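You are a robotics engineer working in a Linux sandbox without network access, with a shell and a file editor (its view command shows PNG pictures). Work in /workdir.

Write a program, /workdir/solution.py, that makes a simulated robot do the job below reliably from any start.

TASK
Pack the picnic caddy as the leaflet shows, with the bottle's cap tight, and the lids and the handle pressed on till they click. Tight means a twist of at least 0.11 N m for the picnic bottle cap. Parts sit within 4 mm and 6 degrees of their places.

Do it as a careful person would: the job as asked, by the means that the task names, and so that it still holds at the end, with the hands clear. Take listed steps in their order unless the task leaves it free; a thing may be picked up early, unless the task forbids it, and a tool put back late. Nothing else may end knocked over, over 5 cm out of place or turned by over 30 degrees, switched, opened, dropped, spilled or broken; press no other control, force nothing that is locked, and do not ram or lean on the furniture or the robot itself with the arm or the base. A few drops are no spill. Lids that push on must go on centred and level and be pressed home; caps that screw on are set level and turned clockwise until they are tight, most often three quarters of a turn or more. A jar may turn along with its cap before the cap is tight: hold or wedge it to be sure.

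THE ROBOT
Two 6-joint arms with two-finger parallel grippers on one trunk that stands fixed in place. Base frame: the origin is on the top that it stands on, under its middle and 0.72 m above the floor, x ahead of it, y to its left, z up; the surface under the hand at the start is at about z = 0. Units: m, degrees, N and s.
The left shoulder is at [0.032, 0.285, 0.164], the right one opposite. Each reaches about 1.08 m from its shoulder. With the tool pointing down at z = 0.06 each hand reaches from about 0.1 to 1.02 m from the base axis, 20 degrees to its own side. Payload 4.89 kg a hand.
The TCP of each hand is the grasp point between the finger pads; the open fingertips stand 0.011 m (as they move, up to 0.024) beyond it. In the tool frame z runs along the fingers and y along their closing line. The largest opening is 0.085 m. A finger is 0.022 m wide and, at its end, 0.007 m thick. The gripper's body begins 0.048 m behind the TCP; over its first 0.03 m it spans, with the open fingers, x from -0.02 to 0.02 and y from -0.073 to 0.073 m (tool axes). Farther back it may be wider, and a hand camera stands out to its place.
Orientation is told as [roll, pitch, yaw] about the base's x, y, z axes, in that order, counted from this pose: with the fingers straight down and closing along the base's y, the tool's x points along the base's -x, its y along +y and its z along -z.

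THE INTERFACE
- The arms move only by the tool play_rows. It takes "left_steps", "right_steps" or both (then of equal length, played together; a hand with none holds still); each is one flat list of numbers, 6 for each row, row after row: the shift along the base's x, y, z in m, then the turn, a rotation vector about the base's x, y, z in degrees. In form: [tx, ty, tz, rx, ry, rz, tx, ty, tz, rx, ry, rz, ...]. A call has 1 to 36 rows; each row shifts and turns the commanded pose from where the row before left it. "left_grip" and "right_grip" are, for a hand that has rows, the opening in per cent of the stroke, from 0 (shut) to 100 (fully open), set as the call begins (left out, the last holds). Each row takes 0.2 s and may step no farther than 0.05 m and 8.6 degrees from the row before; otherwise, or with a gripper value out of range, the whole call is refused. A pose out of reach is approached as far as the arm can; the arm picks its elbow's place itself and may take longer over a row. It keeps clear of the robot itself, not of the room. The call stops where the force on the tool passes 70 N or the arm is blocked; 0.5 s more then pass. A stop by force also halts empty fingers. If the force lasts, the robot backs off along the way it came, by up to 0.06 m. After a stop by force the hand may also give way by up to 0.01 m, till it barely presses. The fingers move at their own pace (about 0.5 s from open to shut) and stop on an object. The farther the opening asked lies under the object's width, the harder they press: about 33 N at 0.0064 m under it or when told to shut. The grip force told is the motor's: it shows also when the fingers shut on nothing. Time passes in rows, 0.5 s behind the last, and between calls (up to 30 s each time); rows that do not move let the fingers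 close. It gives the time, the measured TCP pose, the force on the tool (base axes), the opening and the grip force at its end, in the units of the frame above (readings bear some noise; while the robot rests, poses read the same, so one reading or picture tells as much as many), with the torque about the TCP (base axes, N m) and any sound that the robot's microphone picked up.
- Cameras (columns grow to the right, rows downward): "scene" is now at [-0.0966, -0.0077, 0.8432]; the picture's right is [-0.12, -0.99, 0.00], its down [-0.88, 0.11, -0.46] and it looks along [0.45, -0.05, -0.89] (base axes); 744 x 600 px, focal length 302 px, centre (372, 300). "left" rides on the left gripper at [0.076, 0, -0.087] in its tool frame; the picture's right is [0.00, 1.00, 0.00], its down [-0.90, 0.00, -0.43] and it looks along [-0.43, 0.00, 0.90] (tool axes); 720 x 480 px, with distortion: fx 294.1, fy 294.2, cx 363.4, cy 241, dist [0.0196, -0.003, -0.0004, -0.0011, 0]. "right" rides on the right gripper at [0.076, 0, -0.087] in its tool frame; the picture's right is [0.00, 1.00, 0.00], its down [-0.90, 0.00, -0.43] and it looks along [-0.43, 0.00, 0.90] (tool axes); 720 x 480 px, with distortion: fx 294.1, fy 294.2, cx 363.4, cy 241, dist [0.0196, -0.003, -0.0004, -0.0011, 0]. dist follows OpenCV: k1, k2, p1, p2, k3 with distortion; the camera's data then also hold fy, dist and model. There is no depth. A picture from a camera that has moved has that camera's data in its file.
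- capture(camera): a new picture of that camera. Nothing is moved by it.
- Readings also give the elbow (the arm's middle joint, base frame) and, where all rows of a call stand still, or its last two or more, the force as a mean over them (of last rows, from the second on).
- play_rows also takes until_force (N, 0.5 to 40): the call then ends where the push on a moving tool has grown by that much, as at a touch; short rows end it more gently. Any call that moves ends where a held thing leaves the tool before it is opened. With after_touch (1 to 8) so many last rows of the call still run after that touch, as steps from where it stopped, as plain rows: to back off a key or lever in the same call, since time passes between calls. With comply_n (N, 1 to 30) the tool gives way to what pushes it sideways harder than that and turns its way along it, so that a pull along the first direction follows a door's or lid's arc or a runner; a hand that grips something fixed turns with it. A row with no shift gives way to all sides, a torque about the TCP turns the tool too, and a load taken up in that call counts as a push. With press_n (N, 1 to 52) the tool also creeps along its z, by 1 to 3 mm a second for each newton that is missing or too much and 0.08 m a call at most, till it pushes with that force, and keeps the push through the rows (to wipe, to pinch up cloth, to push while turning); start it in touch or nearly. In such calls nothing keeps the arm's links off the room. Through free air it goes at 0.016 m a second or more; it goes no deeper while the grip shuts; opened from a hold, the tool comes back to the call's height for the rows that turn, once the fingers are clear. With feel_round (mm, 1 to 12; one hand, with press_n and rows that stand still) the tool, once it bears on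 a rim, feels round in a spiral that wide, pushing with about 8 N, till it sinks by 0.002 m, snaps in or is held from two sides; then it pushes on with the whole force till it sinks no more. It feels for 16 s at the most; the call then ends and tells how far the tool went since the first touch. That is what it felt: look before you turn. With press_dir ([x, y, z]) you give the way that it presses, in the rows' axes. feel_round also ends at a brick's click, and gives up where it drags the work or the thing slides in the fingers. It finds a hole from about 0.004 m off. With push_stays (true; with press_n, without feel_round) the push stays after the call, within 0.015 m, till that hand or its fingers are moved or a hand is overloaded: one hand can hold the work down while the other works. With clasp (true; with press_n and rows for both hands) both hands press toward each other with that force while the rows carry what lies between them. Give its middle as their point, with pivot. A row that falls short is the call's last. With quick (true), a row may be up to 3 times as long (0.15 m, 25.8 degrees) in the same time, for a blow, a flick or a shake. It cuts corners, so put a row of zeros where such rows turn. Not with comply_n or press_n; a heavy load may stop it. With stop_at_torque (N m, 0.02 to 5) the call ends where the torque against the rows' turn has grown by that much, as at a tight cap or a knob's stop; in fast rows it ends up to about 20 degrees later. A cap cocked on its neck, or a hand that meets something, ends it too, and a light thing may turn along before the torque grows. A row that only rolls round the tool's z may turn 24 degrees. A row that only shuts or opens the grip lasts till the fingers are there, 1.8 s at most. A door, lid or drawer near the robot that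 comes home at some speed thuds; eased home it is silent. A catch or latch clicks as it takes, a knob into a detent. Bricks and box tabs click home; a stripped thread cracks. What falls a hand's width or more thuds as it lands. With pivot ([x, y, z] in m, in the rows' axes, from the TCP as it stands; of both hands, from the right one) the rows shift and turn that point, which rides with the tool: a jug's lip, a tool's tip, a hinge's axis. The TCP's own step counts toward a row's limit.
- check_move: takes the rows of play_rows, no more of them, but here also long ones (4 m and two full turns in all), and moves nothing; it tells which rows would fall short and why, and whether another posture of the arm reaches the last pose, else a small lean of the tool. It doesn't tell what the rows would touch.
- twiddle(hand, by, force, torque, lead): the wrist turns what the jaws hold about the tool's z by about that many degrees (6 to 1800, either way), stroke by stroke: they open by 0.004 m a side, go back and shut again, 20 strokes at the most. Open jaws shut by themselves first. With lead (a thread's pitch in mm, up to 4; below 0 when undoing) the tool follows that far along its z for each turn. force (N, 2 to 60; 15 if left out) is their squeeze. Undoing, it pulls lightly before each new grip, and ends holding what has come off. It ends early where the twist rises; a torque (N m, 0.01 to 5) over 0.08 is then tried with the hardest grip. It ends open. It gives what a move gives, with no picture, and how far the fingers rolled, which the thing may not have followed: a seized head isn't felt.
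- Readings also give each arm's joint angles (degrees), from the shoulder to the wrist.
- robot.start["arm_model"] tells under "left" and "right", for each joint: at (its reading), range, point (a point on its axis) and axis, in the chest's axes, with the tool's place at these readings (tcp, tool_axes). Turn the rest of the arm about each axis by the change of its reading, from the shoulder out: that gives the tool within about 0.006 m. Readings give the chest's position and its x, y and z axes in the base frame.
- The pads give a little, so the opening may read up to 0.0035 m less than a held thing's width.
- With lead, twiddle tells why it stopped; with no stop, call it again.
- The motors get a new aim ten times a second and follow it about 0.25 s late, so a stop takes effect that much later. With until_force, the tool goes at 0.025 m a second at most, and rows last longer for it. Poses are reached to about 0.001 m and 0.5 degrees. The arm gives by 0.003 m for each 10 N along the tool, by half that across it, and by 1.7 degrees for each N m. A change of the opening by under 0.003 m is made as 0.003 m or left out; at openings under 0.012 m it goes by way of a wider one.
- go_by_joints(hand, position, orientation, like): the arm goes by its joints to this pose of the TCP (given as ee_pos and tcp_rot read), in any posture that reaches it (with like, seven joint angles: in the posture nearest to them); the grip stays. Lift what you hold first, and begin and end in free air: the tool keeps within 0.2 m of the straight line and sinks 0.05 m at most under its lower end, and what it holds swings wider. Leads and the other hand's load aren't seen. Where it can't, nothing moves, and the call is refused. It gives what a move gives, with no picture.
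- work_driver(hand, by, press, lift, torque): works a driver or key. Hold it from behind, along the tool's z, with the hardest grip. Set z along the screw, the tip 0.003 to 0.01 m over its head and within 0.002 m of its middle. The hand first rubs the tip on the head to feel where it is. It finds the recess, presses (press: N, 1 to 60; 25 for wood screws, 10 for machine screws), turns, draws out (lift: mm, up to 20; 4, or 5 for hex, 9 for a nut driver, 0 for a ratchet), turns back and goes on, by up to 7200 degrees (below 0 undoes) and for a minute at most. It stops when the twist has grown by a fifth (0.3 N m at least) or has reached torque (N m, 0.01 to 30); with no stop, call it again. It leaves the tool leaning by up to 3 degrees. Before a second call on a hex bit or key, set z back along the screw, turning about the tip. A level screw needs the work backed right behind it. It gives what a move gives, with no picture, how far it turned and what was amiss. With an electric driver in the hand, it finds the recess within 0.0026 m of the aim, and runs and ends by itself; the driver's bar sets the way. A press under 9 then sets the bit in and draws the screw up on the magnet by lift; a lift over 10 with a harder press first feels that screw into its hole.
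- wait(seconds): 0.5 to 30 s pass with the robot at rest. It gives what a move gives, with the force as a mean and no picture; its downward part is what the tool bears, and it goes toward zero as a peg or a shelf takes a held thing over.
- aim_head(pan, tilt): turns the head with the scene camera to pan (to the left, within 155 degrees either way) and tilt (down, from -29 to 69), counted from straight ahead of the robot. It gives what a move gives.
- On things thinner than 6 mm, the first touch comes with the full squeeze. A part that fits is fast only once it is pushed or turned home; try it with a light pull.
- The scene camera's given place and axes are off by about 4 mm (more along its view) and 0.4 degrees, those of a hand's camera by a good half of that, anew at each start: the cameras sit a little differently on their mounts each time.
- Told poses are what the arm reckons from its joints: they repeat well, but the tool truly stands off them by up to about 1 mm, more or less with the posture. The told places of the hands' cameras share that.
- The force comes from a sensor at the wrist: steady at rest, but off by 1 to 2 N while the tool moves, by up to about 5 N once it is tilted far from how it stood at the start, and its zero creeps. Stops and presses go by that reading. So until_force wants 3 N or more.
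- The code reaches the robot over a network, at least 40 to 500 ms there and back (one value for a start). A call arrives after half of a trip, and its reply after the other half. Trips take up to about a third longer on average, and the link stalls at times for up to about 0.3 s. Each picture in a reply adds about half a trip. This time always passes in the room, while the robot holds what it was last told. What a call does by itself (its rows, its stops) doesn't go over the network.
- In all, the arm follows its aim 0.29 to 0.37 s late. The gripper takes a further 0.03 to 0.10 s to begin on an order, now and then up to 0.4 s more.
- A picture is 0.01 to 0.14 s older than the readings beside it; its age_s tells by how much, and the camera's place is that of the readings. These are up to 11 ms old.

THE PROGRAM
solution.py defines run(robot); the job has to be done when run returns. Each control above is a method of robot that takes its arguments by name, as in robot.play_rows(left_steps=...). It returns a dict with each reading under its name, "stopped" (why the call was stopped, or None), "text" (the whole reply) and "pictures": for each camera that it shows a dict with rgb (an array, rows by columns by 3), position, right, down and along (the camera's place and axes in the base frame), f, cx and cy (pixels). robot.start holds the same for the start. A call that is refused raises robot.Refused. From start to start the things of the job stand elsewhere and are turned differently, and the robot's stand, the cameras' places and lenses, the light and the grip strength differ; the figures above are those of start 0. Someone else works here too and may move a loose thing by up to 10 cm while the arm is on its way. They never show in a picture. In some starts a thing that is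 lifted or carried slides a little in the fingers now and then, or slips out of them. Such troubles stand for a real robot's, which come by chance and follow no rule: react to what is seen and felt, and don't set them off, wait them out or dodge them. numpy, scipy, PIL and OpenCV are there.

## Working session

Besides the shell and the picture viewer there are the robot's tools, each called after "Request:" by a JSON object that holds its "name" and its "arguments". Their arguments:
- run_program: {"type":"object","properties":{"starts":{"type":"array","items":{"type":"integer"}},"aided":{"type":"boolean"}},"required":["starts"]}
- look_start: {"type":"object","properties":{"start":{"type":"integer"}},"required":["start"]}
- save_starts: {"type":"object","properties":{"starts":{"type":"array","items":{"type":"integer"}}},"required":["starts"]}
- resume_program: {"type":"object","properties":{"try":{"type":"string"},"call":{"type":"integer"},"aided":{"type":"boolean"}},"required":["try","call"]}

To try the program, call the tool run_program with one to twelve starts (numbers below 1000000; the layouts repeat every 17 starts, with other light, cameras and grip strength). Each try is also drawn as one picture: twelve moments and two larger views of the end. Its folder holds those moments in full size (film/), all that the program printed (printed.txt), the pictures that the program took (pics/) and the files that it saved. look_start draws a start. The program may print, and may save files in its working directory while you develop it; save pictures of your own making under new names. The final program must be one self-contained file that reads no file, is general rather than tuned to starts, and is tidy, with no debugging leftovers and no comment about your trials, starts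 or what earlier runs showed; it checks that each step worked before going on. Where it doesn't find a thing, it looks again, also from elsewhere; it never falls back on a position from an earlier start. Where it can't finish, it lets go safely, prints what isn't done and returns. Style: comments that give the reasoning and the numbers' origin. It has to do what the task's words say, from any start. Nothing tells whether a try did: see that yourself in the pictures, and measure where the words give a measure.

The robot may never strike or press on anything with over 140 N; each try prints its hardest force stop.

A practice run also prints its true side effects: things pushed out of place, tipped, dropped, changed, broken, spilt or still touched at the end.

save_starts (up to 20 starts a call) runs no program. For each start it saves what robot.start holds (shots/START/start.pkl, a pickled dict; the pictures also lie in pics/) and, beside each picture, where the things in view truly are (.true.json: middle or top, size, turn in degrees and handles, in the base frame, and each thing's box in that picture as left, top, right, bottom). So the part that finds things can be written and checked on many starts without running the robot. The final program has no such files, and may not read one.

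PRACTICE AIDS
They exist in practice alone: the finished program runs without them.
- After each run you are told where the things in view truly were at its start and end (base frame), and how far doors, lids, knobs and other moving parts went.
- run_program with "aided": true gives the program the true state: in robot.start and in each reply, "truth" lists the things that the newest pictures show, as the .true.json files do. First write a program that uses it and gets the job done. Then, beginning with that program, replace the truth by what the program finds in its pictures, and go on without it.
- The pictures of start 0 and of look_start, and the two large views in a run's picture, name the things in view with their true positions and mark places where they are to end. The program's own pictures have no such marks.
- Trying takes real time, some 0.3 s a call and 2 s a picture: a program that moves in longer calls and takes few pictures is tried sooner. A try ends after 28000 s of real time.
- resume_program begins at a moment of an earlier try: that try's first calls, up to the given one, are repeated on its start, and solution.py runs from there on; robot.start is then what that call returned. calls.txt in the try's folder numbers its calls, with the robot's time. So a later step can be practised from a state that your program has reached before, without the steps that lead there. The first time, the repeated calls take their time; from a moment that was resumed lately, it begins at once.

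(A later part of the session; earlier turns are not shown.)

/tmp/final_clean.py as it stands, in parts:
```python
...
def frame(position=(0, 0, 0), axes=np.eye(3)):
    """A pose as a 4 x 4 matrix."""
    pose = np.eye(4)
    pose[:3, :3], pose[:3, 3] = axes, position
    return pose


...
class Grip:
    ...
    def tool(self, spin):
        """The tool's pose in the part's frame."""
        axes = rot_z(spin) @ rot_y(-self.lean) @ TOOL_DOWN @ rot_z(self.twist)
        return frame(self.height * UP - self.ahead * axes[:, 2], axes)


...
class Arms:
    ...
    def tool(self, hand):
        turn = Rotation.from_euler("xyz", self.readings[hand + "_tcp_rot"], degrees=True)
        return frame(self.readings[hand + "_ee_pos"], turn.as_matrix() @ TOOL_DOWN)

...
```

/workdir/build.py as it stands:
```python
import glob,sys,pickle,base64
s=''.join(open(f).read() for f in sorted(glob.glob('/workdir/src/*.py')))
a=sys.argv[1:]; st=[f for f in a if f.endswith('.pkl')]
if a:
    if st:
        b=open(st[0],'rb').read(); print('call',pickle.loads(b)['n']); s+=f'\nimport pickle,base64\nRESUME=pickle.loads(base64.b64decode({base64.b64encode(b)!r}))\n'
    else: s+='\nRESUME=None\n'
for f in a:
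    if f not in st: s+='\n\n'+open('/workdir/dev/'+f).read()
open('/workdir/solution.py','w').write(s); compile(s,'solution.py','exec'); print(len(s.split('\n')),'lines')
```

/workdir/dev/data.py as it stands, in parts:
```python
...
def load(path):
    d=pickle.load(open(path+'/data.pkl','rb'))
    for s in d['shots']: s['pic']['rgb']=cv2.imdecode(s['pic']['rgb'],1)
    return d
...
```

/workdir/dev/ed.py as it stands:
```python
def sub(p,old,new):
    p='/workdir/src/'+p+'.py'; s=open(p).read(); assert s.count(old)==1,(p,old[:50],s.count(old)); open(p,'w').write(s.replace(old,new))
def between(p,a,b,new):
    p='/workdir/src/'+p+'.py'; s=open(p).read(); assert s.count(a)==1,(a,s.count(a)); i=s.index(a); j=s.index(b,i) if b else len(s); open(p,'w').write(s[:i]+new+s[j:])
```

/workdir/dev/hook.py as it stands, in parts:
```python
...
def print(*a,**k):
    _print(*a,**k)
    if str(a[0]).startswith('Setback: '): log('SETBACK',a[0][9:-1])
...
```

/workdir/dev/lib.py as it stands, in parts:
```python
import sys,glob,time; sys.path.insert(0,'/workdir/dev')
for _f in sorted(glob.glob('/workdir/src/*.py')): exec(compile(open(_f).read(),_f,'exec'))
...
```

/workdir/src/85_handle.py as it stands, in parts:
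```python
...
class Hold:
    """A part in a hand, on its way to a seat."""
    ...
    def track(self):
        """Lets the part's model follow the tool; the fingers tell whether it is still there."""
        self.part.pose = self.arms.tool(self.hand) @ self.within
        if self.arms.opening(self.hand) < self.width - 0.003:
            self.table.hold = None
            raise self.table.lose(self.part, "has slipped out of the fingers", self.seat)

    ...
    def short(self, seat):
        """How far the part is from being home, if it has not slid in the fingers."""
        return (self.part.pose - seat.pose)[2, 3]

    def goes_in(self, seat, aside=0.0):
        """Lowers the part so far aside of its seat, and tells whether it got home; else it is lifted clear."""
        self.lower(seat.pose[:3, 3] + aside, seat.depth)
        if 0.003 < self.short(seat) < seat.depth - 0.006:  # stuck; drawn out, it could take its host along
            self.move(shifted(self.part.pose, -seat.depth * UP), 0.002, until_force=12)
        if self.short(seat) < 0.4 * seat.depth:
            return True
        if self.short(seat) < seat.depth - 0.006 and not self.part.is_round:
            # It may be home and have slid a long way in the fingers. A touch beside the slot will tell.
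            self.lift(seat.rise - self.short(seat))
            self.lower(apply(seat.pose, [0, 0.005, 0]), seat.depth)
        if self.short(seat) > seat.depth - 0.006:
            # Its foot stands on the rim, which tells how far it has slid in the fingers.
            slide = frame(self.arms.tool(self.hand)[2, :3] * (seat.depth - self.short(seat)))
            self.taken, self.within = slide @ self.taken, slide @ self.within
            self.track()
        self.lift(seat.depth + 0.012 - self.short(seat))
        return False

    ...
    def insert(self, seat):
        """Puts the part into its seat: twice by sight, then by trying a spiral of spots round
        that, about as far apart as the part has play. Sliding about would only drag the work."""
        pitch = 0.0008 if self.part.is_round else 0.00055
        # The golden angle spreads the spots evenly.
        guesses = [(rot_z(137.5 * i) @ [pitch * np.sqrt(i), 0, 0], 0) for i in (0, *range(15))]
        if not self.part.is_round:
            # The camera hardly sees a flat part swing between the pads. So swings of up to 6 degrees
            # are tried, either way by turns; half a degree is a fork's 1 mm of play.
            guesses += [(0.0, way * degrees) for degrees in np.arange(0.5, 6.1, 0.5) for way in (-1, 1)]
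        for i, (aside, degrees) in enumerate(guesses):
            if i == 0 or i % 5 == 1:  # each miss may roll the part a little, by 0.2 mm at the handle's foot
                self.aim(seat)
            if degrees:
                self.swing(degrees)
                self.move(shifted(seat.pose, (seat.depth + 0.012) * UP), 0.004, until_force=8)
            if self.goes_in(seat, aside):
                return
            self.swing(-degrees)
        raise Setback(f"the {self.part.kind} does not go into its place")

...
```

```bash
cd /workdir && python - <<'EOF'
import cv2,numpy as np,glob
ims=[]
for n in (352,355,361,363,370,372,400,431,461,496,563,628):
    im=cv2.imread(glob.glob(f'runs/052_start242/pics/{n}_*.png')[0])[90:340,270:460]
    im=cv2.resize(im,None,fx=1.5,fy=1.5,interpolation=cv2.INTER_CUBIC); cv2.putText(im,str(n),(5,20),0,0.7,(0,255,255),2); ims.append(im)
cv2.imwrite('/tmp/a.png',np.vstack([np.hstack(ims[i:i+6]) for i in (0,6)]))
EOF
```

```text
(no output)
```

View /tmp/a.png

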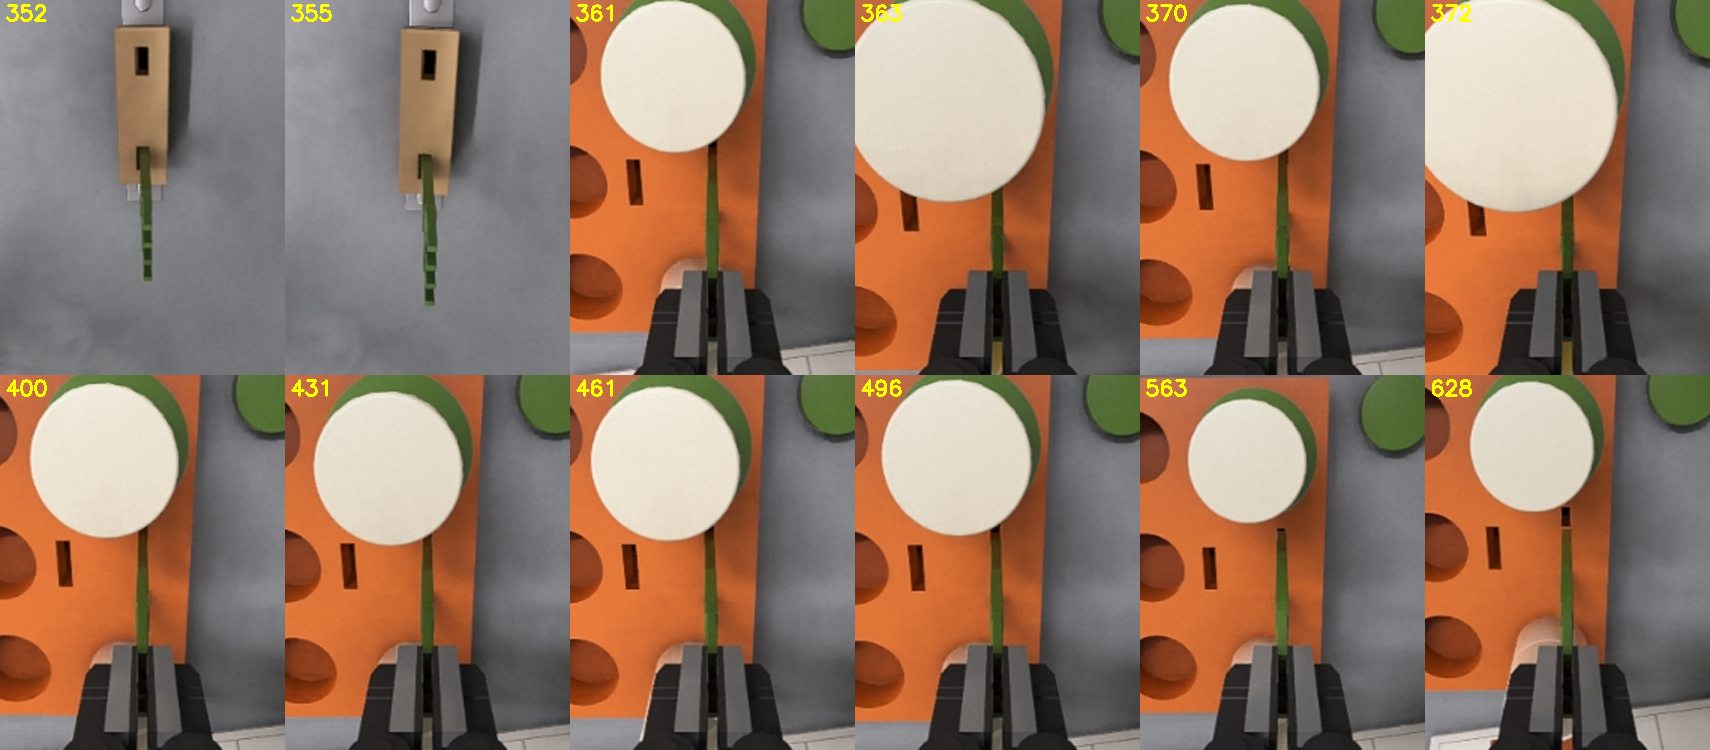

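```bash
cd /workdir && sed -n 306,328p runs/052_start242/calls.txt | tr '\n' ';' && cat > solution.py <<'EOF'
import pickle,cv2
def run(robot):
    r=robot.wait(seconds=0.5)
    print({k:r[k] for k in r if k.startswith('left_') and 'joint' not in k and 'elbow' not in k})
    for cam in ('left','scene'):
        c=robot.capture(camera=cam)
        for t in c['truth']:
            if 'fork' in t['name'] or t['name']=='picnic caddy': print(cam,t)
EOF
```

```text
306 700.7 s check_move;307 705.3 s play_rows;308 705.6 s capture;309 707.5 s play_rows;310 707.8 s capture;311 711.1 s play_rows;312 712.7 s play_rows;313 715.3 s play_rows;314 715.6 s check_move;315 720.3 s play_rows;316 720.6 s capture;317 723.7 s play_rows;318 724.0 s capture;319 726.2 s play_rows;320 727.8 s play_rows;321 729.4 s play_rows;322 731.5 s play_rows;323 733.1 s play_rows;324 735.5 s play_rows;325 735.8 s capture;326 738.8 s play_rows;327 739.1 s capture;328 741.4 s play_rows;
```

Request:
{"name": "resume_program", "arguments": {"try": "052_start242", "call": 330, "aided": true}}

```text
start 242: the program ran to its end; ended at 747 s after 3 calls; force stops 0; side effects: picnic fork is still touched; picture: runs/053_start242/film.png
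truly, at the start (base frame, m): picnic caddy middle [0.395, 0.264, 0.018], turned -6.0 degrees; small picnic tub middle [0.17, 0.254, 0.025], turned 141.0 degrees; large picnic tub middle [0.304, 0.6, 0.035], turned -153.0 degrees; picnic bottle middle [0.568, 0.073, 0.083], turned -24.0 degrees; picnic beaker middle [0.143, 0.08, 0.034], turned 9.0 degrees; picnic beaker middle [0.44, 0.058, 0.034], turned 38.0 degrees; picnic fork middle [0.282, -0.156, 0.074], turned -90.0 degrees; picnic spoon middle [0.278, -0.104, 0.073], turned -90.0 degrees; small tub lid middle [0.307, 0.402, 0.007], turned 172.0 degrees; medium tub lid middle [0.201, 0.382, 0.007], turned 106.0 degrees; large tub lid middle [0.111, 0.553, 0.007], turned -154.0 degrees; picnic bottle cap middle [0.14, -0.112, 0.011], turned -34.0 degrees; caddy handle middle [0.42, -0.15, 0.108], turned -90.0 degrees
truly, at the end (base frame, m): picnic caddy middle [0.395, 0.264, 0.018], turned -6.0 degrees; small picnic tub middle [0.17, 0.254, 0.025], turned 141.0 degrees; medium picnic tub middle [0.428, 0.574, 0.03], turned 4.0 degrees; large picnic tub middle [0.304, 0.6, 0.035], turned -153.0 degrees; picnic bottle middle [0.32, 0.311, 0.089], turned -47.0 degrees; picnic beaker middle [0.479, 0.296, 0.04], turned 33.0 degrees; picnic beaker middle [0.479, 0.296, 0.077], turned 42.0 degrees; picnic fork middle [0.378, 0.316, 0.077], turned -5.0 degrees; picnic spoon middle [0.422, 0.313, 0.074], turned -6.0 degrees; small tub lid middle [0.307, 0.402, 0.007], turned 172.0 degrees; medium tub lid middle [0.201, 0.382, 0.007], turned 106.0 degrees; picnic bottle cap middle [0.32, 0.311, 0.165], turned -30.0 degrees; caddy handle middle [0.42, -0.15, 0.108], turned -90.0 degrees; leaflet middle [0.664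, 0.384, 0.133], turned -86.0 degrees
{'left_ee_pos': [0.3771, 0.3167, 0.1648], 'left_tcp_rot': [-0.3, 0.3, -5.3], 'left_force': [0.4, 0.1, 0.7], 'left_mean force': [0.46, 0.12, 0.85], 'left_ft_torque': [-0.03, -0.19, -0.02], 'left_grip_width': 0.0028, 'left_finger_force': 28.6}
left {'name': 'picnic caddy', 'centre': [0.395, 0.264, 0.018], 'size': [0.24, 0.16, 0.036], 'yaw': -6.0, 'tilt': 0, 'foot_top_z': [0.0, 0.036]}
left {'name': 'picnic fork', 'centre': [0.378, 0.316, 0.077], 'size': [0.024, 0.005, 0.137], 'yaw': -5.0, 'tilt': 0, 'foot_top_z': [0.008, 0.145]}
scene {'name': 'picnic caddy', 'centre': [0.395, 0.264, 0.018], 'size': [0.24, 0.16, 0.036], 'yaw': -6.0, 'tilt': 0, 'foot_top_z': [0.0, 0.036]}
scene {'name': 'picnic fork', 'centre': [0.378, 0.316, 0.077], 'size': [0.024, 0.005, 0.137], 'yaw': -5.0, 'tilt': 0, 'foot_top_z': [0.008, 0.145]}
```

```bash
cd /workdir && export OMP_NUM_THREADS=1 && python build.py && cmp solution.py dev/final_v4.py && echo restored
```

```text
2107 lines
restored
```

```bash
cd /workdir && export OMP_NUM_THREADS=1 && cat > /tmp/e.py <<'EOF'
import sys; sys.path.insert(0,'/workdir/dev')
from ed import *
sub('85_handle','''    def goes_in(self, seat, aside=0.0):
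''','''    def goes_in(self, seat, aside, first):
''')
sub('85_handle','''        if self.short(seat) < seat.depth - 0.006 and not self.part.is_round:
            # It may be home and have slid a long way in the fingers. A touch beside the slot will tell.
''','''        if not self.part.is_round and (first or self.short(seat) < seat.depth - 0.006):
            # It may be home and have slid a long way in the fingers; on the way here even by as much
            # as the slot is deep, so that the floor feels like the rim. A touch beside the slot will tell.
''')
sub('85_handle','''            if self.goes_in(seat, aside):
''','''            if self.goes_in(seat, aside, first=i == 0):
''')
EOF
python /tmp/e.py && cat > dev/slide.py <<'EOF'
# dev only: after the first aim the program believes cutlery sits 27 mm higher in the fingers than it does
_aim=Hold.aim
def aim(self,seat):
    _aim(self,seat)
    if self.part.kind in ('fork','spoon') and not hasattr(self,'fooled'):
        self.fooled=True; log('   FOOLED'); s=frame(self.arms.tool(self.hand)[2,:3]*0.027)
        self.taken,self.within=s@self.taken,s@self.within; self.track()
Hold.aim=aim
_steps_left=steps_left
def steps_left(table): 
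    S=_steps_left(table); return S if S and S[0][2] in ('spoon','fork') else []
EOF
grep -n "== pack the spoon" -A3 runs/046_start227/log.txt | cut -c1-80; python - <<'EOF'
import pickle,glob
for f in sorted(glob.glob('/workdir/runs/046_start227/state1*.pkl')): d=pickle.load(open(f,'rb')); print(f[-14:],d['n'],[p[0] for p in d['packed']][-1:])
EOF
```

```text
220:== pack the spoon
221-   plan right lean 0 cost 0.94
222-#180 t=356 play_ l n=22  p=[293.7 362.8 699.6] F=[-0.4 -0.1  0. ] T=[ 0.03 -
223-#181 t=357 play_ r n=2 {'right_grip': 100.0} p=[ 293.7 -362.3  699.9] F=[-0.
27/state10.pkl 245 ['small tub']
27/state11.pkl 222 ['fork']
27/state12.pkl 201 ['spoon']
27/state13.pkl 179 ['beaker']
27/state14.pkl 157 ['beaker']
27/state15.pkl 136 ['cap']
27/state16.pkl 106 ['cap']
27/state17.pkl 84 ['bottle']
27/state18.pkl 62 []
```

```bash
cd /workdir && export OMP_NUM_THREADS=1 && python build.py hook.py slide.py runs/046_start227/state13.pkl
```

```text
call 179
2217 lines
```

Request:
{"name": "resume_program", "arguments": {"try": "046_start227", "call": 179, "aided": true}}

```text
start 227: the program ran to its end; ended at 478 s after 71 calls; force stops 0; side effects: none; picture: runs/054_start227/film.png
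truly, at the start (base frame, m): picnic caddy middle [0.466, -0.039, 0.018], turned 89.0 degrees; small picnic tub middle [0.2, 0.204, 0.025], turned 16.0 degrees; medium picnic tub middle [0.294, 0.364, 0.03], turned 9.0 degrees; large picnic tub middle [0.346, 0.268, 0.035], turned 20.0 degrees; picnic bottle middle [0.234, 0.022, 0.083], turned -75.0 degrees; picnic beaker middle [0.156, -0.097, 0.034], turned -7.0 degrees; picnic beaker middle [0.493, 0.204, 0.034], turned 86.0 degrees; picnic fork middle [0.282, -0.356, 0.074], turned -90.0 degrees; picnic spoon middle [0.278, -0.304, 0.073], turned -90.0 degrees; small tub lid middle [0.516, 0.321, 0.007], turned -157.0 degrees; medium tub lid middle [0.292, 0.135, 0.007], turned -150.0 degrees; large tub lid middle [0.403, 0.139, 0.007], turned -118.0 degrees; picnic bottle cap middle [0.339, 0.049, 0.011], turned 172.0 degrees; caddy handle middle [0.42, -0.35, 0.108], turned -90.0 degrees; leaflet middle [0.666, 0.318, 0.133], turned -92.0 degrees
truly, at the end (base frame, m): picnic caddy middle [0.465, -0.041, 0.018], turned 90.0 degrees; small picnic tub middle [0.2, 0.204, 0.025], turned 16.0 degrees; medium picnic tub middle [0.294, 0.364, 0.03], turned 9.0 degrees; large picnic tub middle [0.346, 0.268, 0.035], turned 20.0 degrees; picnic bottle middle [0.426, -0.119, 0.089], turned -119.0 degrees; picnic beaker middle [0.426, 0.039, 0.04], turned -28.0 degrees; picnic beaker middle [0.427, 0.04, 0.077], turned 46.0 degrees; picnic fork middle [0.415, -0.062, 0.075], turned 90.0 degrees; picnic spoon middle [0.415, -0.018, 0.074], turned 90.0 degrees; small tub lid middle [0.516, 0.321, 0.007], turned -157.0 degrees; medium tub lid middle [0.292, 0.135, 0.007], turned -150.0 degrees; large tub lid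 middle [0.403, 0.139, 0.007], turned -118.0 degrees; picnic bottle cap middle [0.426, -0.119, 0.165], turned 154.0 degrees; caddy handle middle [0.42, -0.35, 0.108], turned -90.0 degrees
The caddy is packed.
calls 250 shots 14 sim 478s real 358s
```

```bash
cd /workdir && export OMP_NUM_THREADS=1 && grep -E "==|FOOLED|short|SETBACK|fit (fork|spoon) .*" $(ls -d runs/* | tail -1)/log.txt | grep -v "share=0.[0-2]" | cut -c1-120 | awk '/==/{print;p=0} /FOOLED/{p=1} p'; python build.py
```

```text
== pack the spoon
   FOOLED
   short [ 0.12 -0.22 27.53]
   short [ 1.89 -0.02 57.62]
     fit spoon d=[-0.55  0.24 -0.  ] r=[-0.18 -0.03  0.  ] share=0.59 n=37 err=[-0.4  0.1 -0.3]
   short [ 0.34  0.66 -0.38]
== pack the fork
   FOOLED
   short [ 0.55  0.27 27.72]
   short [ 2.27  0.18 57.62]
     fit fork d=[-0.56 -0.13 -0.  ] r=[ 0.12 -0.05  0.  ] share=0.70 n=33 err=[-0.   0.8 -0.3]
   short [0.   0.33 0.1 ]
     fit fork d=[-0.01 -0.25 -0.  ] r=[ 0.19 -0.01  0.04] share=0.82 n=24 err=[ 0.4 -0.7 -1.1]
2108 lines
```

```bash
cd /workdir && export OMP_NUM_THREADS=1 && python build.py && awk 'length>120' solution.py; cp solution.py dev/final_v5.py; grep -n "open(\|pickle\|truth\|FOOL" solution.py; sed -n '/    def goes_in/,/    def lift/p' solution.py
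```

```text
2108 lines
    def goes_in(self, seat, aside, first):
        """Lowers the part so far aside of its seat, and tells whether it got home; else it is lifted clear."""
        self.lower(seat.pose[:3, 3] + aside, seat.depth)
        if 0.003 < self.short(seat) < seat.depth - 0.006:  # stuck; drawn out, it could take its host along
            self.move(shifted(self.part.pose, -seat.depth * UP), 0.002, until_force=12)
        if self.short(seat) < 0.4 * seat.depth:
            return True
        if not self.part.is_round and (first or self.short(seat) < seat.depth - 0.006):
            # It may be home and have slid a long way in the fingers; on the way here even by as much
            # as the slot is deep, so that the floor feels like the rim. A touch beside the slot will tell.
            self.lift(seat.rise - self.short(seat))
            self.lower(apply(seat.pose, [0, 0.005, 0]), seat.depth)
        if self.short(seat) > seat.depth - 0.006:
            # Its foot stands on the rim, which tells how far it has slid in the fingers.
            slide = frame(self.arms.tool(self.hand)[2, :3] * (seat.depth - self.short(seat)))
            self.taken, self.within = slide @ self.taken, slide @ self.within
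            self.track()
        self.lift(seat.depth + 0.012 - self.short(seat))
        return False

    def swing(self, degrees):
        """Supposes that the part has swung between the pads by so much more."""
        self.within = self.turned(self.within, swing=degrees)
        self.track()

    def insert(self, seat):
        """Puts the part into its seat: twice by sight, then by trying a spiral of spots round
        that, about as far apart as the part has play. Sliding about would only drag the work."""
        pitch = 0.0008 if self.part.is_round else 0.00055
        # The golden angle spreads the spots evenly.
        guesses = [(rot_z(137.5 * i) @ [pitch * np.sqrt(i), 0, 0], 0) for i in (0, *range(15))]
        if not self.part.is_round:
            # The camera hardly sees a flat part swing between the pads. So swings of up to 6 degrees
            # are tried, either way by turns; half a degree is a fork's 1 mm of play.
            guesses += [(0.0, way * degrees) for degrees in np.arange(0.5, 6.1, 0.5) for way in (-1, 1)]
        for i, (aside, degrees) in enumerate(guesses):
            if i == 0 or i % 5 == 1:  # each miss may roll the part a little, by 0.2 mm at the handle's foot
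                self.aim(seat)
            if degrees:
                self.swing(degrees)
                self.move(shifted(seat.pose, (seat.depth + 0.012) * UP), 0.004, until_force=8)
            if self.goes_in(seat, aside, first=i == 0):
                return
            self.swing(-degrees)
        raise Setback(f"the {self.part.kind} does not go into its place")

    def lift(self, height):
```

Request:
{"name": "run_program", "arguments": {"starts": [246,247,248,249,250,251]}}

```text
start 246: the program ran to its end; ended at 920 s after 426 calls; force stops 0; side effects: none; picture: runs/055_start246/film.png
truly, at the start (base frame, m): picnic caddy middle [0.278, -0.11, 0.018], turned -179.0 degrees; small picnic tub middle [0.332, 0.043, 0.025], turned 12.0 degrees; medium picnic tub middle [0.296, 0.282, 0.03], turned 171.0 degrees; large picnic tub middle [0.441, 0.048, 0.035], turned -162.0 degrees; picnic bottle middle [0.539, -0.272, 0.083], turned -11.0 degrees; picnic beaker middle [0.348, 0.193, 0.034], turned -135.0 degrees; small tub lid middle [0.41, 0.299, 0.007], turned -84.0 degrees; medium tub lid middle [0.485, 0.203, 0.007], turned -103.0 degrees; large tub lid middle [0.42, 0.384, 0.007], turned 77.0 degrees; picnic bottle cap middle [0.545, -0.474, 0.011], turned 150.0 degrees; caddy handle middle [0.42, -0.4, 0.108], turned -90.0 degrees; leaflet middle [0.667, 0.264, 0.133], turned -92.0 degrees; tumbler shipping case middle [0.7, -1.04, 0.068], turned -87.0 degrees; picnic gift box middle [0.71, -0.55, 0.105], turned -86.0 degrees
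truly, at the end (base frame, m): picnic caddy middle [0.278, -0.111, 0.018], turned -179.0 degrees; small picnic tub middle [0.358, -0.067, 0.031], turned -27.0 degrees; medium picnic tub middle [0.277, -0.068, 0.036], turned 152.0 degrees; large picnic tub middle [0.199, -0.069, 0.041], turned -152.0 degrees; picnic bottle middle [0.359, -0.149, 0.089], turned -20.0 degrees; picnic beaker middle [0.2, -0.152, 0.077], turned -124.0 degrees; picnic beaker middle [0.199, -0.152, 0.04], turned 66.0 degrees; picnic fork middle [0.301, -0.16, 0.075], turned -179.0 degrees; picnic spoon middle [0.257, -0.159, 0.074], turned -179.0 degrees; small tub lid middle [0.358, -0.067, 0.053], turned 137.0 degrees; medium tub lid middle [0.277, -0.068, 0.063], turned -142.0 degrees; large tub lid middle [0.199, -0.069, 0.073], turned 58.0 degrees; picnic bottle cap middle [0.359, -0.149, 0.165], turned -170.0 degrees; caddy handle middle [0.278, -0.111, 0.11], turned -179.0 degrees
Setback: the beaker is not where it was.
The caddy is packed.

start 247: the program ran to its end; ended at 880 s after 389 calls; force stops 0; side effects: none; picture: runs/055_start247/film.png
truly, at the start (base frame, m): picnic caddy middle [0.287, 0.027, 0.018], turned -2.0 degrees; small picnic tub middle [0.258, 0.444, 0.025], turned 157.0 degrees; medium picnic tub middle [0.489, 0.088, 0.03], turned 112.0 degrees; large picnic tub middle [0.477, -0.126, 0.035], turned -71.0 degrees; picnic bottle middle [0.581, -0.108, 0.083], turned 43.0 degrees; picnic beaker middle [0.32, -0.175, 0.034], turned 148.0 degrees; picnic beaker middle [0.509, 0.19, 0.034], turned -51.0 degrees; picnic fork middle [0.282, -0.356, 0.074], turned -90.0 degrees; picnic spoon middle [0.278, -0.304, 0.073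], turned -90.0 degrees; small tub lid middle [0.339, 0.168, 0.007], turned -108.0 degrees; large tub lid middle [0.494, 0.414, 0.007], turned -107.0 degrees; picnic bottle cap middle [0.172, -0.247, 0.011], turned 22.0 degrees; caddy handle middle [0.42, -0.35, 0.108], turned -90.0 degrees; leaflet middle [0.687, 0.227, 0.133], turned -95.0 degrees; picnic gift box middle [0.71, -0.5, 0.105], turned -86.0 degrees
truly, at the end (base frame, m): picnic caddy middle [0.287, 0.027, 0.018], turned -2.0 degrees; small picnic tub middle [0.206, -0.014, 0.031], turned 55.0 degrees; medium picnic tub middle [0.286, -0.014, 0.036], turned 80.0 degrees; large picnic tub middle [0.365, -0.019, 0.041], turned 57.0 degrees; picnic bottle middle [0.208, 0.069, 0.089], turned 44.0 degrees; picnic beaker middle [0.368, 0.065, 0.04], turned 139.0 degrees; picnic beaker middle [0.369, 0.065, 0.077], turned -35.0 degrees; picnic fork middle [0.267, 0.077, 0.075], turned -2.0 degrees; picnic spoon middle [0.31, 0.077, 0.074], turned -2.0 degrees; small tub lid middle [0.206, -0.014, 0.053], turned 37.0 degrees; medium tub lid middle [0.286, -0.014, 0.063], turned -70.0 degrees; large tub lid middle [0.365, -0.019, 0.073], turned -129.0 degrees; picnic bottle cap middle [0.208, 0.069, 0.165], turned 41.0 degrees; caddy handle middle [0.287, 0.027, 0.11], turned -2.0 degrees
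The caddy is packed.

start 248: the program ran to its end; ended at 765 s after 378 calls; force stops 0; side effects: none; picture: runs/055_start248/film.png
truly, at the start (base frame, m): picnic caddy middle [0.358, -0.074, 0.018], turned -92.0 degrees; small picnic tub middle [0.387, 0.228, 0.025], turned -34.0 degrees; medium picnic tub middle [0.482, 0.13, 0.03], turned -119.0 degrees; large picnic tub middle [0.523, -0.037, 0.035], turned -144.0 degrees; picnic bottle middle [0.546, -0.255, 0.083], turned 149.0 degrees; picnic beaker middle [0.212, -0.019, 0.034], turned 170.0 degrees; picnic beaker middle [0.428, 0.388, 0.034], turned -22.0 degrees; picnic spoon middle [0.278, -0.404, 0.073], turned -90.0 degrees; small tub lid middle [0.207, 0.125, 0.007], turned 13.0 degrees; medium tub lid middle [0.609, -0.116, 0.007], turned -169.0 degrees; large tub lid middle [0.301, 0.299, 0.007], turned 4.0 degrees; picnic bottle cap middle [0.637, -0.366, 0.011], turned -1.0 degrees; caddy handle middle [0.42, -0.45, 0.108], turned -90.0 degrees; leaflet middle [0.703, 0.165, 0.133], turned -94.0 degrees; picnic gift box middle [0.71, -0.6, 0.105], turned -86.0 degrees
truly, at the end (base frame, m): picnic caddy middle [0.358, -0.074, 0.018], turned -92.0 degrees; small picnic tub middle [0.319, 0.006, 0.031], turned -7.0 degrees; medium picnic tub middle [0.316, -0.072, 0.036], turned -51.0 degrees; large picnic tub middle [0.312, -0.152, 0.041], turned -116.0 degrees; picnic bottle middle [0.402, 0.003, 0.089], turned 156.0 degrees; picnic beaker middle [0.393, -0.156, 0.04], turned 138.0 degrees; picnic beaker middle [0.394, -0.155, 0.077], turned -24.0 degrees; picnic fork middle [0.409, -0.055, 0.075], turned -92.0 degrees; picnic spoon middle [0.406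, -0.098, 0.074], turned -92.0 degrees; small tub lid middle [0.319, 0.006, 0.053], turned 41.0 degrees; medium tub lid middle [0.316, -0.072, 0.063], turned -162.0 degrees; large tub lid middle [0.312, -0.152, 0.073], turned 63.0 degrees; picnic bottle cap middle [0.402, 0.003, 0.165], turned 11.0 degrees; caddy handle middle [0.358, -0.074, 0.11], turned -92.0 degrees
The caddy is packed.

start 249: the program ran to its end; ended at 843 s after 389 calls; force stops 0; side effects: none; picture: runs/055_start249/film.png
truly, at the start (base frame, m): picnic caddy middle [0.355, -0.07, 0.018], turned -16.0 degrees; small picnic tub middle [0.388, 0.104, 0.025], turned 157.0 degrees; medium picnic tub middle [0.413, 0.349, 0.03], turned -118.0 degrees; large picnic tub middle [0.092, 0.234, 0.035], turned 32.0 degrees; picnic bottle middle [0.122, 0.024, 0.083], turned -129.0 degrees; picnic beaker middle [0.558, -0.143, 0.034], turned 59.0 degrees; picnic beaker middle [0.362, 0.214, 0.034], turned 111.0 degrees; picnic spoon middle [0.228, -0.354, 0.073], turned -90.0 degrees; small tub lid middle [0.481, 0.193, 0.007], turned 67.0 degrees; medium tub lid middle [0.218, 0.11, 0.007], turned -75.0 degrees; large tub lid middle [0.179, 0.23, 0.007], turned -4.0 degrees; picnic bottle cap middle [0.423, -0.272, 0.011], turned -132.0 degrees; caddy handle middle [0.37, -0.4, 0.108], turned -90.0 degrees; leaflet middle [0.636, 0.225, 0.133], turned -93.0 degrees; picnic gift box middle [0.66, -0.55, 0.105], turned -86.0 degrees
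truly, at the end (base frame, m): picnic caddy middle [0.355, -0.07, 0.018], turned -16.0 degrees; small picnic tub middle [0.267, -0.09, 0.031], turned -98.0 degrees; medium picnic tub middle [0.344, -0.11, 0.036], turned 26.0 degrees; large picnic tub middle [0.421, -0.133, 0.041], turned -14.0 degrees; picnic bottle middle [0.29, -0.01, 0.089], turned -111.0 degrees; picnic beaker middle [0.442, -0.053, 0.077], turned 83.0 degrees; picnic beaker middle [0.443, -0.052, 0.04], turned 120.0 degrees; picnic fork middle [0.347, -0.016, 0.075], turned -16.0 degrees; picnic spoon middle [0.389, -0.029, 0.074], turned -16.0 degrees; small tub lid middle [0.267, -0.09, 0.053], turned 101.0 degrees; medium tub lid middle [0.344, -0.11, 0.063], turned 109.0 degrees; large tub lid middle [0.421, -0.133, 0.073], turned -40.0 degrees; picnic bottle cap middle [0.29, -0.01, 0.165], turned -99.0 degrees; caddy handle middle [0.355, -0.07, 0.11], turned -16.0 degrees
The caddy is packed.

start 250: the program ran to its end; ended at 1025 s after 459 calls; force stops 0; side effects: none; picture: runs/055_start250/film.png
truly, at the start (base frame, m): picnic caddy middle [0.437, -0.225, 0.018], turned 89.0 degrees; small picnic tub middle [0.213, -0.305, 0.025], turned -93.0 degrees; medium picnic tub middle [0.433, 0.135, 0.03], turned 124.0 degrees; large picnic tub middle [0.387, 0.039, 0.035], turned -140.0 degrees; picnic bottle middle [0.144, -0.516, 0.083], turned -141.0 degrees; picnic beaker middle [0.295, -0.424, 0.034], turned -48.0 degrees; picnic beaker middle [0.251, -0.15, 0.034], turned -32.0 degrees; picnic fork middle [0.282, -0.556, 0.074], turned -90.0 degrees; picnic spoon middle [0.278, -0.504, 0.073], turned -90.0 degrees; small tub lid middle [0.41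, 0.256, 0.007], turned 59.0 degrees; medium tub lid middle [0.136, 0.06, 0.007], turned 31.0 degrees; large tub lid middle [0.219, 0.226, 0.007], turned 114.0 degrees; picnic bottle cap middle [0.603, -0.34, 0.011], turned 49.0 degrees; caddy handle middle [0.42, -0.55, 0.108], turned -90.0 degrees; leaflet middle [0.671, 0.072, 0.133], turned -81.0 degrees
truly, at the end (base frame, m): picnic caddy middle [0.437, -0.225, 0.018], turned 89.0 degrees; small picnic tub middle [0.48, -0.304, 0.031], turned -94.0 degrees; medium picnic tub middle [0.481, -0.225, 0.036], turned 123.0 degrees; large picnic tub middle [0.482, -0.145, 0.041], turned -100.0 degrees; picnic bottle middle [0.398, -0.305, 0.089], turned -64.0 degrees; picnic beaker middle [0.399, -0.145, 0.04], turned 20.0 degrees; picnic beaker middle [0.399, -0.144, 0.077], turned -37.0 degrees; picnic fork middle [0.387, -0.247, 0.075], turned 89.0 degrees; picnic spoon middle [0.387, -0.203, 0.074], turned 89.0 degrees; small tub lid middle [0.48, -0.304, 0.053], turned -96.0 degrees; medium tub lid middle [0.481, -0.225, 0.063], turned -90.0 degrees; large tub lid middle [0.482, -0.145, 0.073], turned 174.0 degrees; picnic bottle cap middle [0.398, -0.305, 0.165], turned 25.0 degrees; caddy handle middle [0.437, -0.225, 0.11], turned 90.0 degrees
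Setback: the beaker has slipped out of the fingers.
The caddy is packed.

start 251: the program ran to its end; ended at 871 s after 443 calls; force stops 0; side effects: none; picture: runs/055_start251/film.png
truly, at the start (base frame, m): picnic caddy middle [0.361, 0.029, 0.018], turned 179.0 degrees; small picnic tub middle [0.237, -0.1, 0.025], turned 21.0 degrees; medium picnic tub middle [0.134, 0.08, 0.03], turned -110.0 degrees; large picnic tub middle [0.301, 0.384, 0.035], turned -107.0 degrees; picnic bottle middle [0.518, -0.214, 0.027], turned 70.0 degrees; picnic beaker middle [0.494, -0.135, 0.034], turned 166.0 degrees; picnic beaker middle [0.346, 0.161, 0.034], turned 172.0 degrees; picnic fork middle [0.232, -0.406, 0.074], turned -90.0 degrees; picnic spoon middle [0.228, -0.354, 0.073], turned -90.0 degrees; small tub lid middle [0.28, 0.257, 0.007], turned -105.0 degrees; medium tub lid middle [0.53, -0.079, 0.007], turned -90.0 degrees; picnic bottle cap middle [0.454, -0.304, 0.011], turned 84.0 degrees; caddy handle middle [0.37, -0.4, 0.108], turned -90.0 degrees; leaflet middle [0.622, 0.244, 0.133], turned -86.0 degrees
truly, at the end (base frame, m): picnic caddy middle [0.361, 0.029, 0.018], turned 179.0 degrees; medium picnic tub middle [0.363, 0.071, 0.036], turned -51.0 degrees; large picnic tub middle [0.282, 0.074, 0.041], turned -39.0 degrees; picnic bottle middle [0.442, -0.013, 0.089], turned 116.0 degrees; picnic beaker middle [0.282, -0.011, 0.077], turned 175.0 degrees; picnic beaker middle [0.282, -0.01, 0.04], turned 140.0 degrees; picnic fork middle [0.382, -0.019, 0.075], turned 179.0 degrees; picnic spoon middle [0.339, -0.021, 0.074], turned 179.0 degrees; small tub lid middle [0.443, 0.07, 0.053], turned 64.0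 degrees; medium tub lid middle [0.363, 0.071, 0.063], turned 50.0 degrees; large tub lid middle [0.282, 0.074, 0.073], turned -66.0 degrees; picnic bottle cap middle [0.442, -0.013, 0.165], turned 88.0 degrees; caddy handle middle [0.361, 0.029, 0.11], turned 179.0 degrees
Setback: the small tub is not where it was.
The caddy is packed.
```

```bash
cd /workdir && cmp solution.py dev/final_v5.py && echo "solution.py is the clean v5"
```

```text
solution.py is the clean v5
```

Request:
{"name": "run_program", "arguments": {"starts": [252,253,254,255,256,259]}}

```text
start 252: the program ran to its end; ended at 896 s after 379 calls; force stops 0; side effects: none; picture: runs/056_start252/film.png
truly, at the start (base frame, m): picnic caddy middle [0.324, -0.241, 0.018], turned 160.0 degrees; small picnic tub middle [0.452, 0.019, 0.025], turned 70.0 degrees; medium picnic tub middle [0.1, 0.111, 0.03], turned 165.0 degrees; large picnic tub middle [0.186, 0.301, 0.035], turned -143.0 degrees; picnic bottle middle [0.583, -0.413, 0.083], turned -139.0 degrees; picnic beaker middle [0.539, -0.223, 0.034], turned 137.0 degrees; picnic beaker middle [0.322, 0.207, 0.034], turned 6.0 degrees; picnic fork middle [0.283, -0.556, 0.074], turned -90.0 degrees; small tub lid middle [0.282, -0.054, 0.007], turned 178.0 degrees; medium tub lid middle [0.492, 0.225, 0.007], turned -52.0 degrees; large tub lid middle [0.063, -0.09, 0.007], turned -169.0 degrees; picnic bottle cap middle [0.237, -0.615, 0.011], turned 18.0 degrees; caddy handle middle [0.42, -0.55, 0.108], turned -90.0 degrees; leaflet middle [0.679, 0.087, 0.133], turned -91.0 degrees; picnic gift box middle [0.71, -0.7, 0.105], turned -86.0 degrees
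truly, at the end (base frame, m): picnic caddy middle [0.324, -0.241, 0.018], turned 160.0 degrees; medium picnic tub middle [0.339, -0.201, 0.036], turned 59.0 degrees; large picnic tub middle [0.264, -0.172, 0.041], turned 157.0 degrees; picnic bottle middle [0.386, -0.306, 0.089], turned -166.0 degrees; picnic beaker middle [0.236, -0.251, 0.077], turned 167.0 degrees; picnic beaker middle [0.235, -0.251, 0.04], turned -93.0 degrees; picnic fork middle [0.328, -0.296, 0.075], turned 160.0 degrees; picnic spoon middle [0.287, -0.28, 0.074], turned 161.0 degrees; small tub lid middle [0.415, -0.227, 0.053], turned -161.0 degrees; medium tub lid middle [0.339, -0.201, 0.063], turned -49.0 degrees; large tub lid middle [0.264, -0.172, 0.073], turned 122.0 degrees; picnic bottle cap middle [0.386, -0.306, 0.165], turned 28.0 degrees; caddy handle middle [0.324, -0.241, 0.11], turned 161.0 degrees
The caddy is packed.

start 253: the program ran to its end; ended at 766 s after 401 calls; force stops 0; side effects: none; picture: runs/056_start253/film.png
truly, at the start (base frame, m): picnic caddy middle [0.289, -0.135, 0.018], turned 130.0 degrees; small picnic tub middle [0.539, 0.343, 0.025], turned -175.0 degrees; medium picnic tub middle [0.401, 0.171, 0.03], turned 78.0 degrees; large picnic tub middle [0.328, 0.285, 0.035], turned 73.0 degrees; picnic bottle middle [0.506, -0.055, 0.083], turned 129.0 degrees; picnic beaker middle [0.509, -0.165, 0.034], turned -69.0 degrees; picnic beaker middle [0.42, 0.072, 0.034], turned -176.0 degrees; picnic fork middle [0.282, -0.406, 0.074], turned -90.0 degrees; picnic spoon middle [0.278, -0.354, 0.073], turned -90.0 degrees; small tub lid middle [0.243, 0.209, 0.007], turned 174.0 degrees; medium tub lid middle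 [0.177, 0.096, 0.007], turned -136.0 degrees; large tub lid middle [0.234, 0.442, 0.007], turned 142.0 degrees; picnic bottle cap middle [0.35, -0.496, 0.011], turned -112.0 degrees; caddy handle middle [0.42, -0.4, 0.108], turned -90.0 degrees; leaflet middle [0.685, 0.234, 0.133], turned -89.0 degrees; picnic gift box middle [0.71, -0.55, 0.105], turned -86.0 degrees
truly, at the end (base frame, m): picnic caddy middle [0.289, -0.135, 0.018], turned 130.0 degrees; medium picnic tub middle [0.322, -0.108, 0.036], turned 97.0 degrees; large picnic tub middle [0.27, -0.045, 0.041], turned -26.0 degrees; picnic bottle middle [0.311, -0.223, 0.089], turned 145.0 degrees; picnic beaker middle [0.206, -0.099, 0.04], turned -62.0 degrees; picnic beaker middle [0.207, -0.1, 0.077], turned 173.0 degrees; picnic fork middle [0.265, -0.184, 0.075], turned 130.0 degrees; picnic spoon middle [0.236, -0.152, 0.074], turned 130.0 degrees; small tub lid middle [0.374, -0.168, 0.053], turned 144.0 degrees; medium tub lid middle [0.322, -0.108, 0.063], turned -156.0 degrees; large tub lid middle [0.27, -0.045, 0.073], turned 22.0 degrees; picnic bottle cap middle [0.311, -0.223, 0.165], turned -9.0 degrees; caddy handle middle [0.289, -0.135, 0.11], turned 130.0 degrees
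Setback: the fork has slipped out of the fingers.
The caddy is packed.

start 254: the program ran to its end; ended at 842 s after 459 calls; force stops 0; side effects: none; picture: runs/056_start254/film.png
truly, at the start (base frame, m): picnic caddy middle [0.281, -0.242, 0.018], turned 146.0 degrees; small picnic tub middle [0.257, 0.168, 0.025], turned -84.0 degrees; medium picnic tub middle [0.331, 0.37, 0.03], turned 125.0 degrees; large picnic tub middle [0.426, -0.053, 0.035], turned 156.0 degrees; picnic bottle middle [0.519, -0.23, 0.083], turned 143.0 degrees; picnic beaker middle [0.187, -0.05, 0.034], turned -113.0 degrees; picnic beaker middle [0.222, 0.251, 0.034], turned 76.0 degrees; small tub lid middle [0.35, 0.16, 0.007], turned 180.0 degrees; medium tub lid middle [0.437, 0.177, 0.007], turned -91.0 degrees; large tub lid middle [0.256, 0.068, 0.007], turned -53.0 degrees; picnic bottle cap middle [0.443, -0.491, 0.011], turned -56.0 degrees; caddy handle middle [0.37, -0.45, 0.108], turned -90.0 degrees; leaflet middle [0.648, 0.132, 0.133], turned -87.0 degrees; picnic gift box middle [0.66, -0.6, 0.105], turned -86.0 degrees
truly, at the end (base frame, m): picnic caddy middle [0.281, -0.242, 0.018], turned 146.0 degrees; medium picnic tub middle [0.306, -0.206, 0.036], turned 22.0 degrees; large picnic tub middle [0.24, -0.161, 0.041], turned -109.0 degrees; picnic bottle middle [0.326, -0.32, 0.089], turned 155.0 degrees; picnic beaker middle [0.193, -0.229, 0.04], turned -148.0 degrees; picnic beaker middle [0.193, -0.228, 0.077], turned 82.0 degrees; picnic fork middle [0.271, -0.296, 0.075], turned 146.0 degrees; picnic spoon middle [0.233, -0.272, 0.074], turned 146.0 degrees; small tub lid middle [0.372, -0.251, 0.053], turned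 -95.0 degrees; medium tub lid middle [0.306, -0.206, 0.063], turned -95.0 degrees; large tub lid middle [0.24, -0.161, 0.073], turned -87.0 degrees; picnic bottle cap middle [0.326, -0.32, 0.165], turned -57.0 degrees; caddy handle middle [0.281, -0.242, 0.11], turned 146.0 degrees
Setback: the medium tub has slipped out of the fingers.
Setback: the medium tub has slipped out of the fingers.
The caddy is packed.

start 255: the program ran to its end; ended at 810 s after 397 calls; force stops 0; side effects: none; picture: runs/056_start255/film.png
truly, at the start (base frame, m): picnic caddy middle [0.319, -0.074, 0.018], turned -92.0 degrees; small picnic tub middle [0.506, 0.133, 0.025], turned -103.0 degrees; medium picnic tub middle [0.292, 0.362, 0.03], turned 83.0 degrees; large picnic tub middle [0.217, 0.14, 0.035], turned -172.0 degrees; picnic bottle middle [0.164, -0.333, 0.083], turned 50.0 degrees; picnic beaker middle [0.501, -0.388, 0.034], turned -21.0 degrees; picnic beaker middle [0.475, -0.105, 0.034], turned 56.0 degrees; picnic fork middle [0.282, -0.406, 0.074], turned -90.0 degrees; picnic spoon middle [0.278, -0.354, 0.073], turned -90.0 degrees; small tub lid middle [0.322, 0.276, 0.007], turned -14.0 degrees; medium tub lid middle [0.41, 0.136, 0.007], turned -12.0 degrees; large tub lid middle [0.14, 0.3, 0.007], turned -66.0 degrees; picnic bottle cap middle [0.502, -0.269, 0.011], turned -84.0 degrees; caddy handle middle [0.42, -0.4, 0.108], turned -90.0 degrees; leaflet middle [0.675, 0.122, 0.133], turned -97.0 degrees; picnic gift box middle [0.71, -0.55, 0.105], turned -86.0 degrees
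truly, at the end (base frame, m): picnic caddy middle [0.32, -0.074, 0.018], turned -92.0 degrees; small picnic tub middle [0.279, 0.007, 0.031], turned -73.0 degrees; medium picnic tub middle [0.277, -0.074, 0.036], turned 151.0 degrees; large picnic tub middle [0.275, -0.153, 0.041], turned -133.0 degrees; picnic bottle middle [0.362, 0.003, 0.089], turned 114.0 degrees; picnic beaker middle [0.356, -0.156, 0.077], turned 48.0 degrees; picnic beaker middle [0.357, -0.156, 0.04], turned 76.0 degrees; picnic fork middle [0.37, -0.054, 0.075], turned -92.0 degrees; picnic spoon middle [0.369, -0.097, 0.074], turned -92.0 degrees; small tub lid middle [0.279, 0.007, 0.053], turned 106.0 degrees; medium tub lid middle [0.277, -0.074, 0.063], turned 95.0 degrees; large tub lid middle [0.275, -0.153, 0.073], turned 163.0 degrees; picnic bottle cap middle [0.362, 0.003, 0.165], turned -32.0 degrees; caddy handle middle [0.32, -0.074, 0.11], turned -92.0 degrees
Setback: the beaker is not where it was.
The caddy is packed.

start 256: the program ran to its end; ended at 718 s after 374 calls; force stops 0; side effects: none; picture: runs/056_start256/film.png
truly, at the start (base frame, m): picnic caddy middle [0.409, -0.218, 0.018], turned -178.0 degrees; small picnic tub middle [0.12, -0.075, 0.025], turned 101.0 degrees; medium picnic tub middle [0.349, 0.121, 0.03], turned -72.0 degrees; large picnic tub middle [0.421, 0.303, 0.035], turned 23.0 degrees; picnic bottle middle [0.581, -0.327, 0.083], turned -168.0 degrees; picnic beaker middle [0.52, -0.04, 0.034], turned -69.0 degrees; picnic fork middle [0.282, -0.556, 0.074], turned -90.0 degrees; picnic spoon middle [0.278, -0.504, 0.073], turned -90.0 degrees; small tub lid middle [0.47, 0.097, 0.007], turned -95.0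 degrees; medium tub lid middle [0.328, -0.052, 0.007], turned -73.0 degrees; large tub lid middle [0.253, 0.118, 0.007], turned 6.0 degrees; picnic bottle cap middle [0.182, -0.323, 0.011], turned -147.0 degrees; caddy handle middle [0.42, -0.55, 0.108], turned -90.0 degrees; leaflet middle [0.681, 0.017, 0.133], turned -91.0 degrees
truly, at the end (base frame, m): picnic caddy middle [0.409, -0.218, 0.018], turned -178.0 degrees; small picnic tub middle [0.488, -0.172, 0.031], turned -157.0 degrees; medium picnic tub middle [0.408, -0.175, 0.036], turned -90.0 degrees; large picnic tub middle [0.329, -0.178, 0.041], turned -24.0 degrees; picnic bottle middle [0.492, -0.255, 0.089], turned -168.0 degrees; picnic beaker middle [0.332, -0.262, 0.077], turned -78.0 degrees; picnic beaker middle [0.331, -0.262, 0.04], turned -127.0 degrees; picnic fork middle [0.433, -0.268, 0.075], turned -178.0 degrees; picnic spoon middle [0.389, -0.269, 0.074], turned -178.0 degrees; small tub lid middle [0.488, -0.172, 0.053], turned -152.0 degrees; medium tub lid middle [0.408, -0.175, 0.063], turned -41.0 degrees; large tub lid middle [0.329, -0.178, 0.073], turned -13.0 degrees; picnic bottle cap middle [0.492, -0.255, 0.165], turned -121.0 degrees; caddy handle middle [0.409, -0.218, 0.11], turned -177.0 degrees
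The caddy is packed.

start 259: the program ran to its end; ended at 858 s after 436 calls; force stops 0; side effects: none; picture: runs/056_start259/film.png
truly, at the start (base frame, m): picnic caddy middle [0.395, 0.264, 0.018], turned -6.0 degrees; small picnic tub middle [0.17, 0.254, 0.025], turned 141.0 degrees; medium picnic tub middle [0.428, 0.574, 0.03], turned 4.0 degrees; large picnic tub middle [0.304, 0.6, 0.035], turned -153.0 degrees; picnic bottle middle [0.568, 0.073, 0.083], turned -24.0 degrees; picnic beaker middle [0.143, 0.08, 0.034], turned 9.0 degrees; picnic beaker middle [0.44, 0.058, 0.034], turned 38.0 degrees; picnic fork middle [0.282, -0.156, 0.074], turned -90.0 degrees; picnic spoon middle [0.278, -0.104, 0.073], turned -90.0 degrees; small tub lid middle [0.307, 0.402, 0.007], turned 172.0 degrees; medium tub lid middle [0.201, 0.382, 0.007], turned 106.0 degrees; large tub lid middle [0.111, 0.553, 0.007], turned -154.0 degrees; picnic bottle cap middle [0.14, -0.112, 0.011], turned -34.0 degrees; caddy handle middle [0.42, -0.15, 0.108], turned -90.0 degrees
truly, at the end (base frame, m): picnic caddy middle [0.395, 0.264, 0.018], turned -6.0 degrees; medium picnic tub middle [0.392, 0.222, 0.036], turned 70.0 degrees; large picnic tub middle [0.472, 0.213, 0.041], turned 152.0 degrees; picnic bottle middle [0.32, 0.313, 0.089], turned 40.0 degrees; picnic beaker middle [0.48, 0.297, 0.04], turned 73.0 degrees; picnic beaker middle [0.48, 0.296, 0.077], turned 62.0 degrees; picnic fork middle [0.378, 0.316, 0.075], turned -6.0 degrees; picnic spoon middle [0.423, 0.312, 0.074], turned -6.0 degrees; small tub lid middle [0.313, 0.229, 0.053], turned -16.0 degrees; medium tub lid middle [0.392, 0.222, 0.063], turned 50.0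 degrees; large tub lid middle [0.472, 0.213, 0.073], turned 70.0 degrees; picnic bottle cap middle [0.32, 0.313, 0.165], turned -34.0 degrees; caddy handle middle [0.395, 0.264, 0.11], turned -6.0 degrees
The caddy is packed.
```

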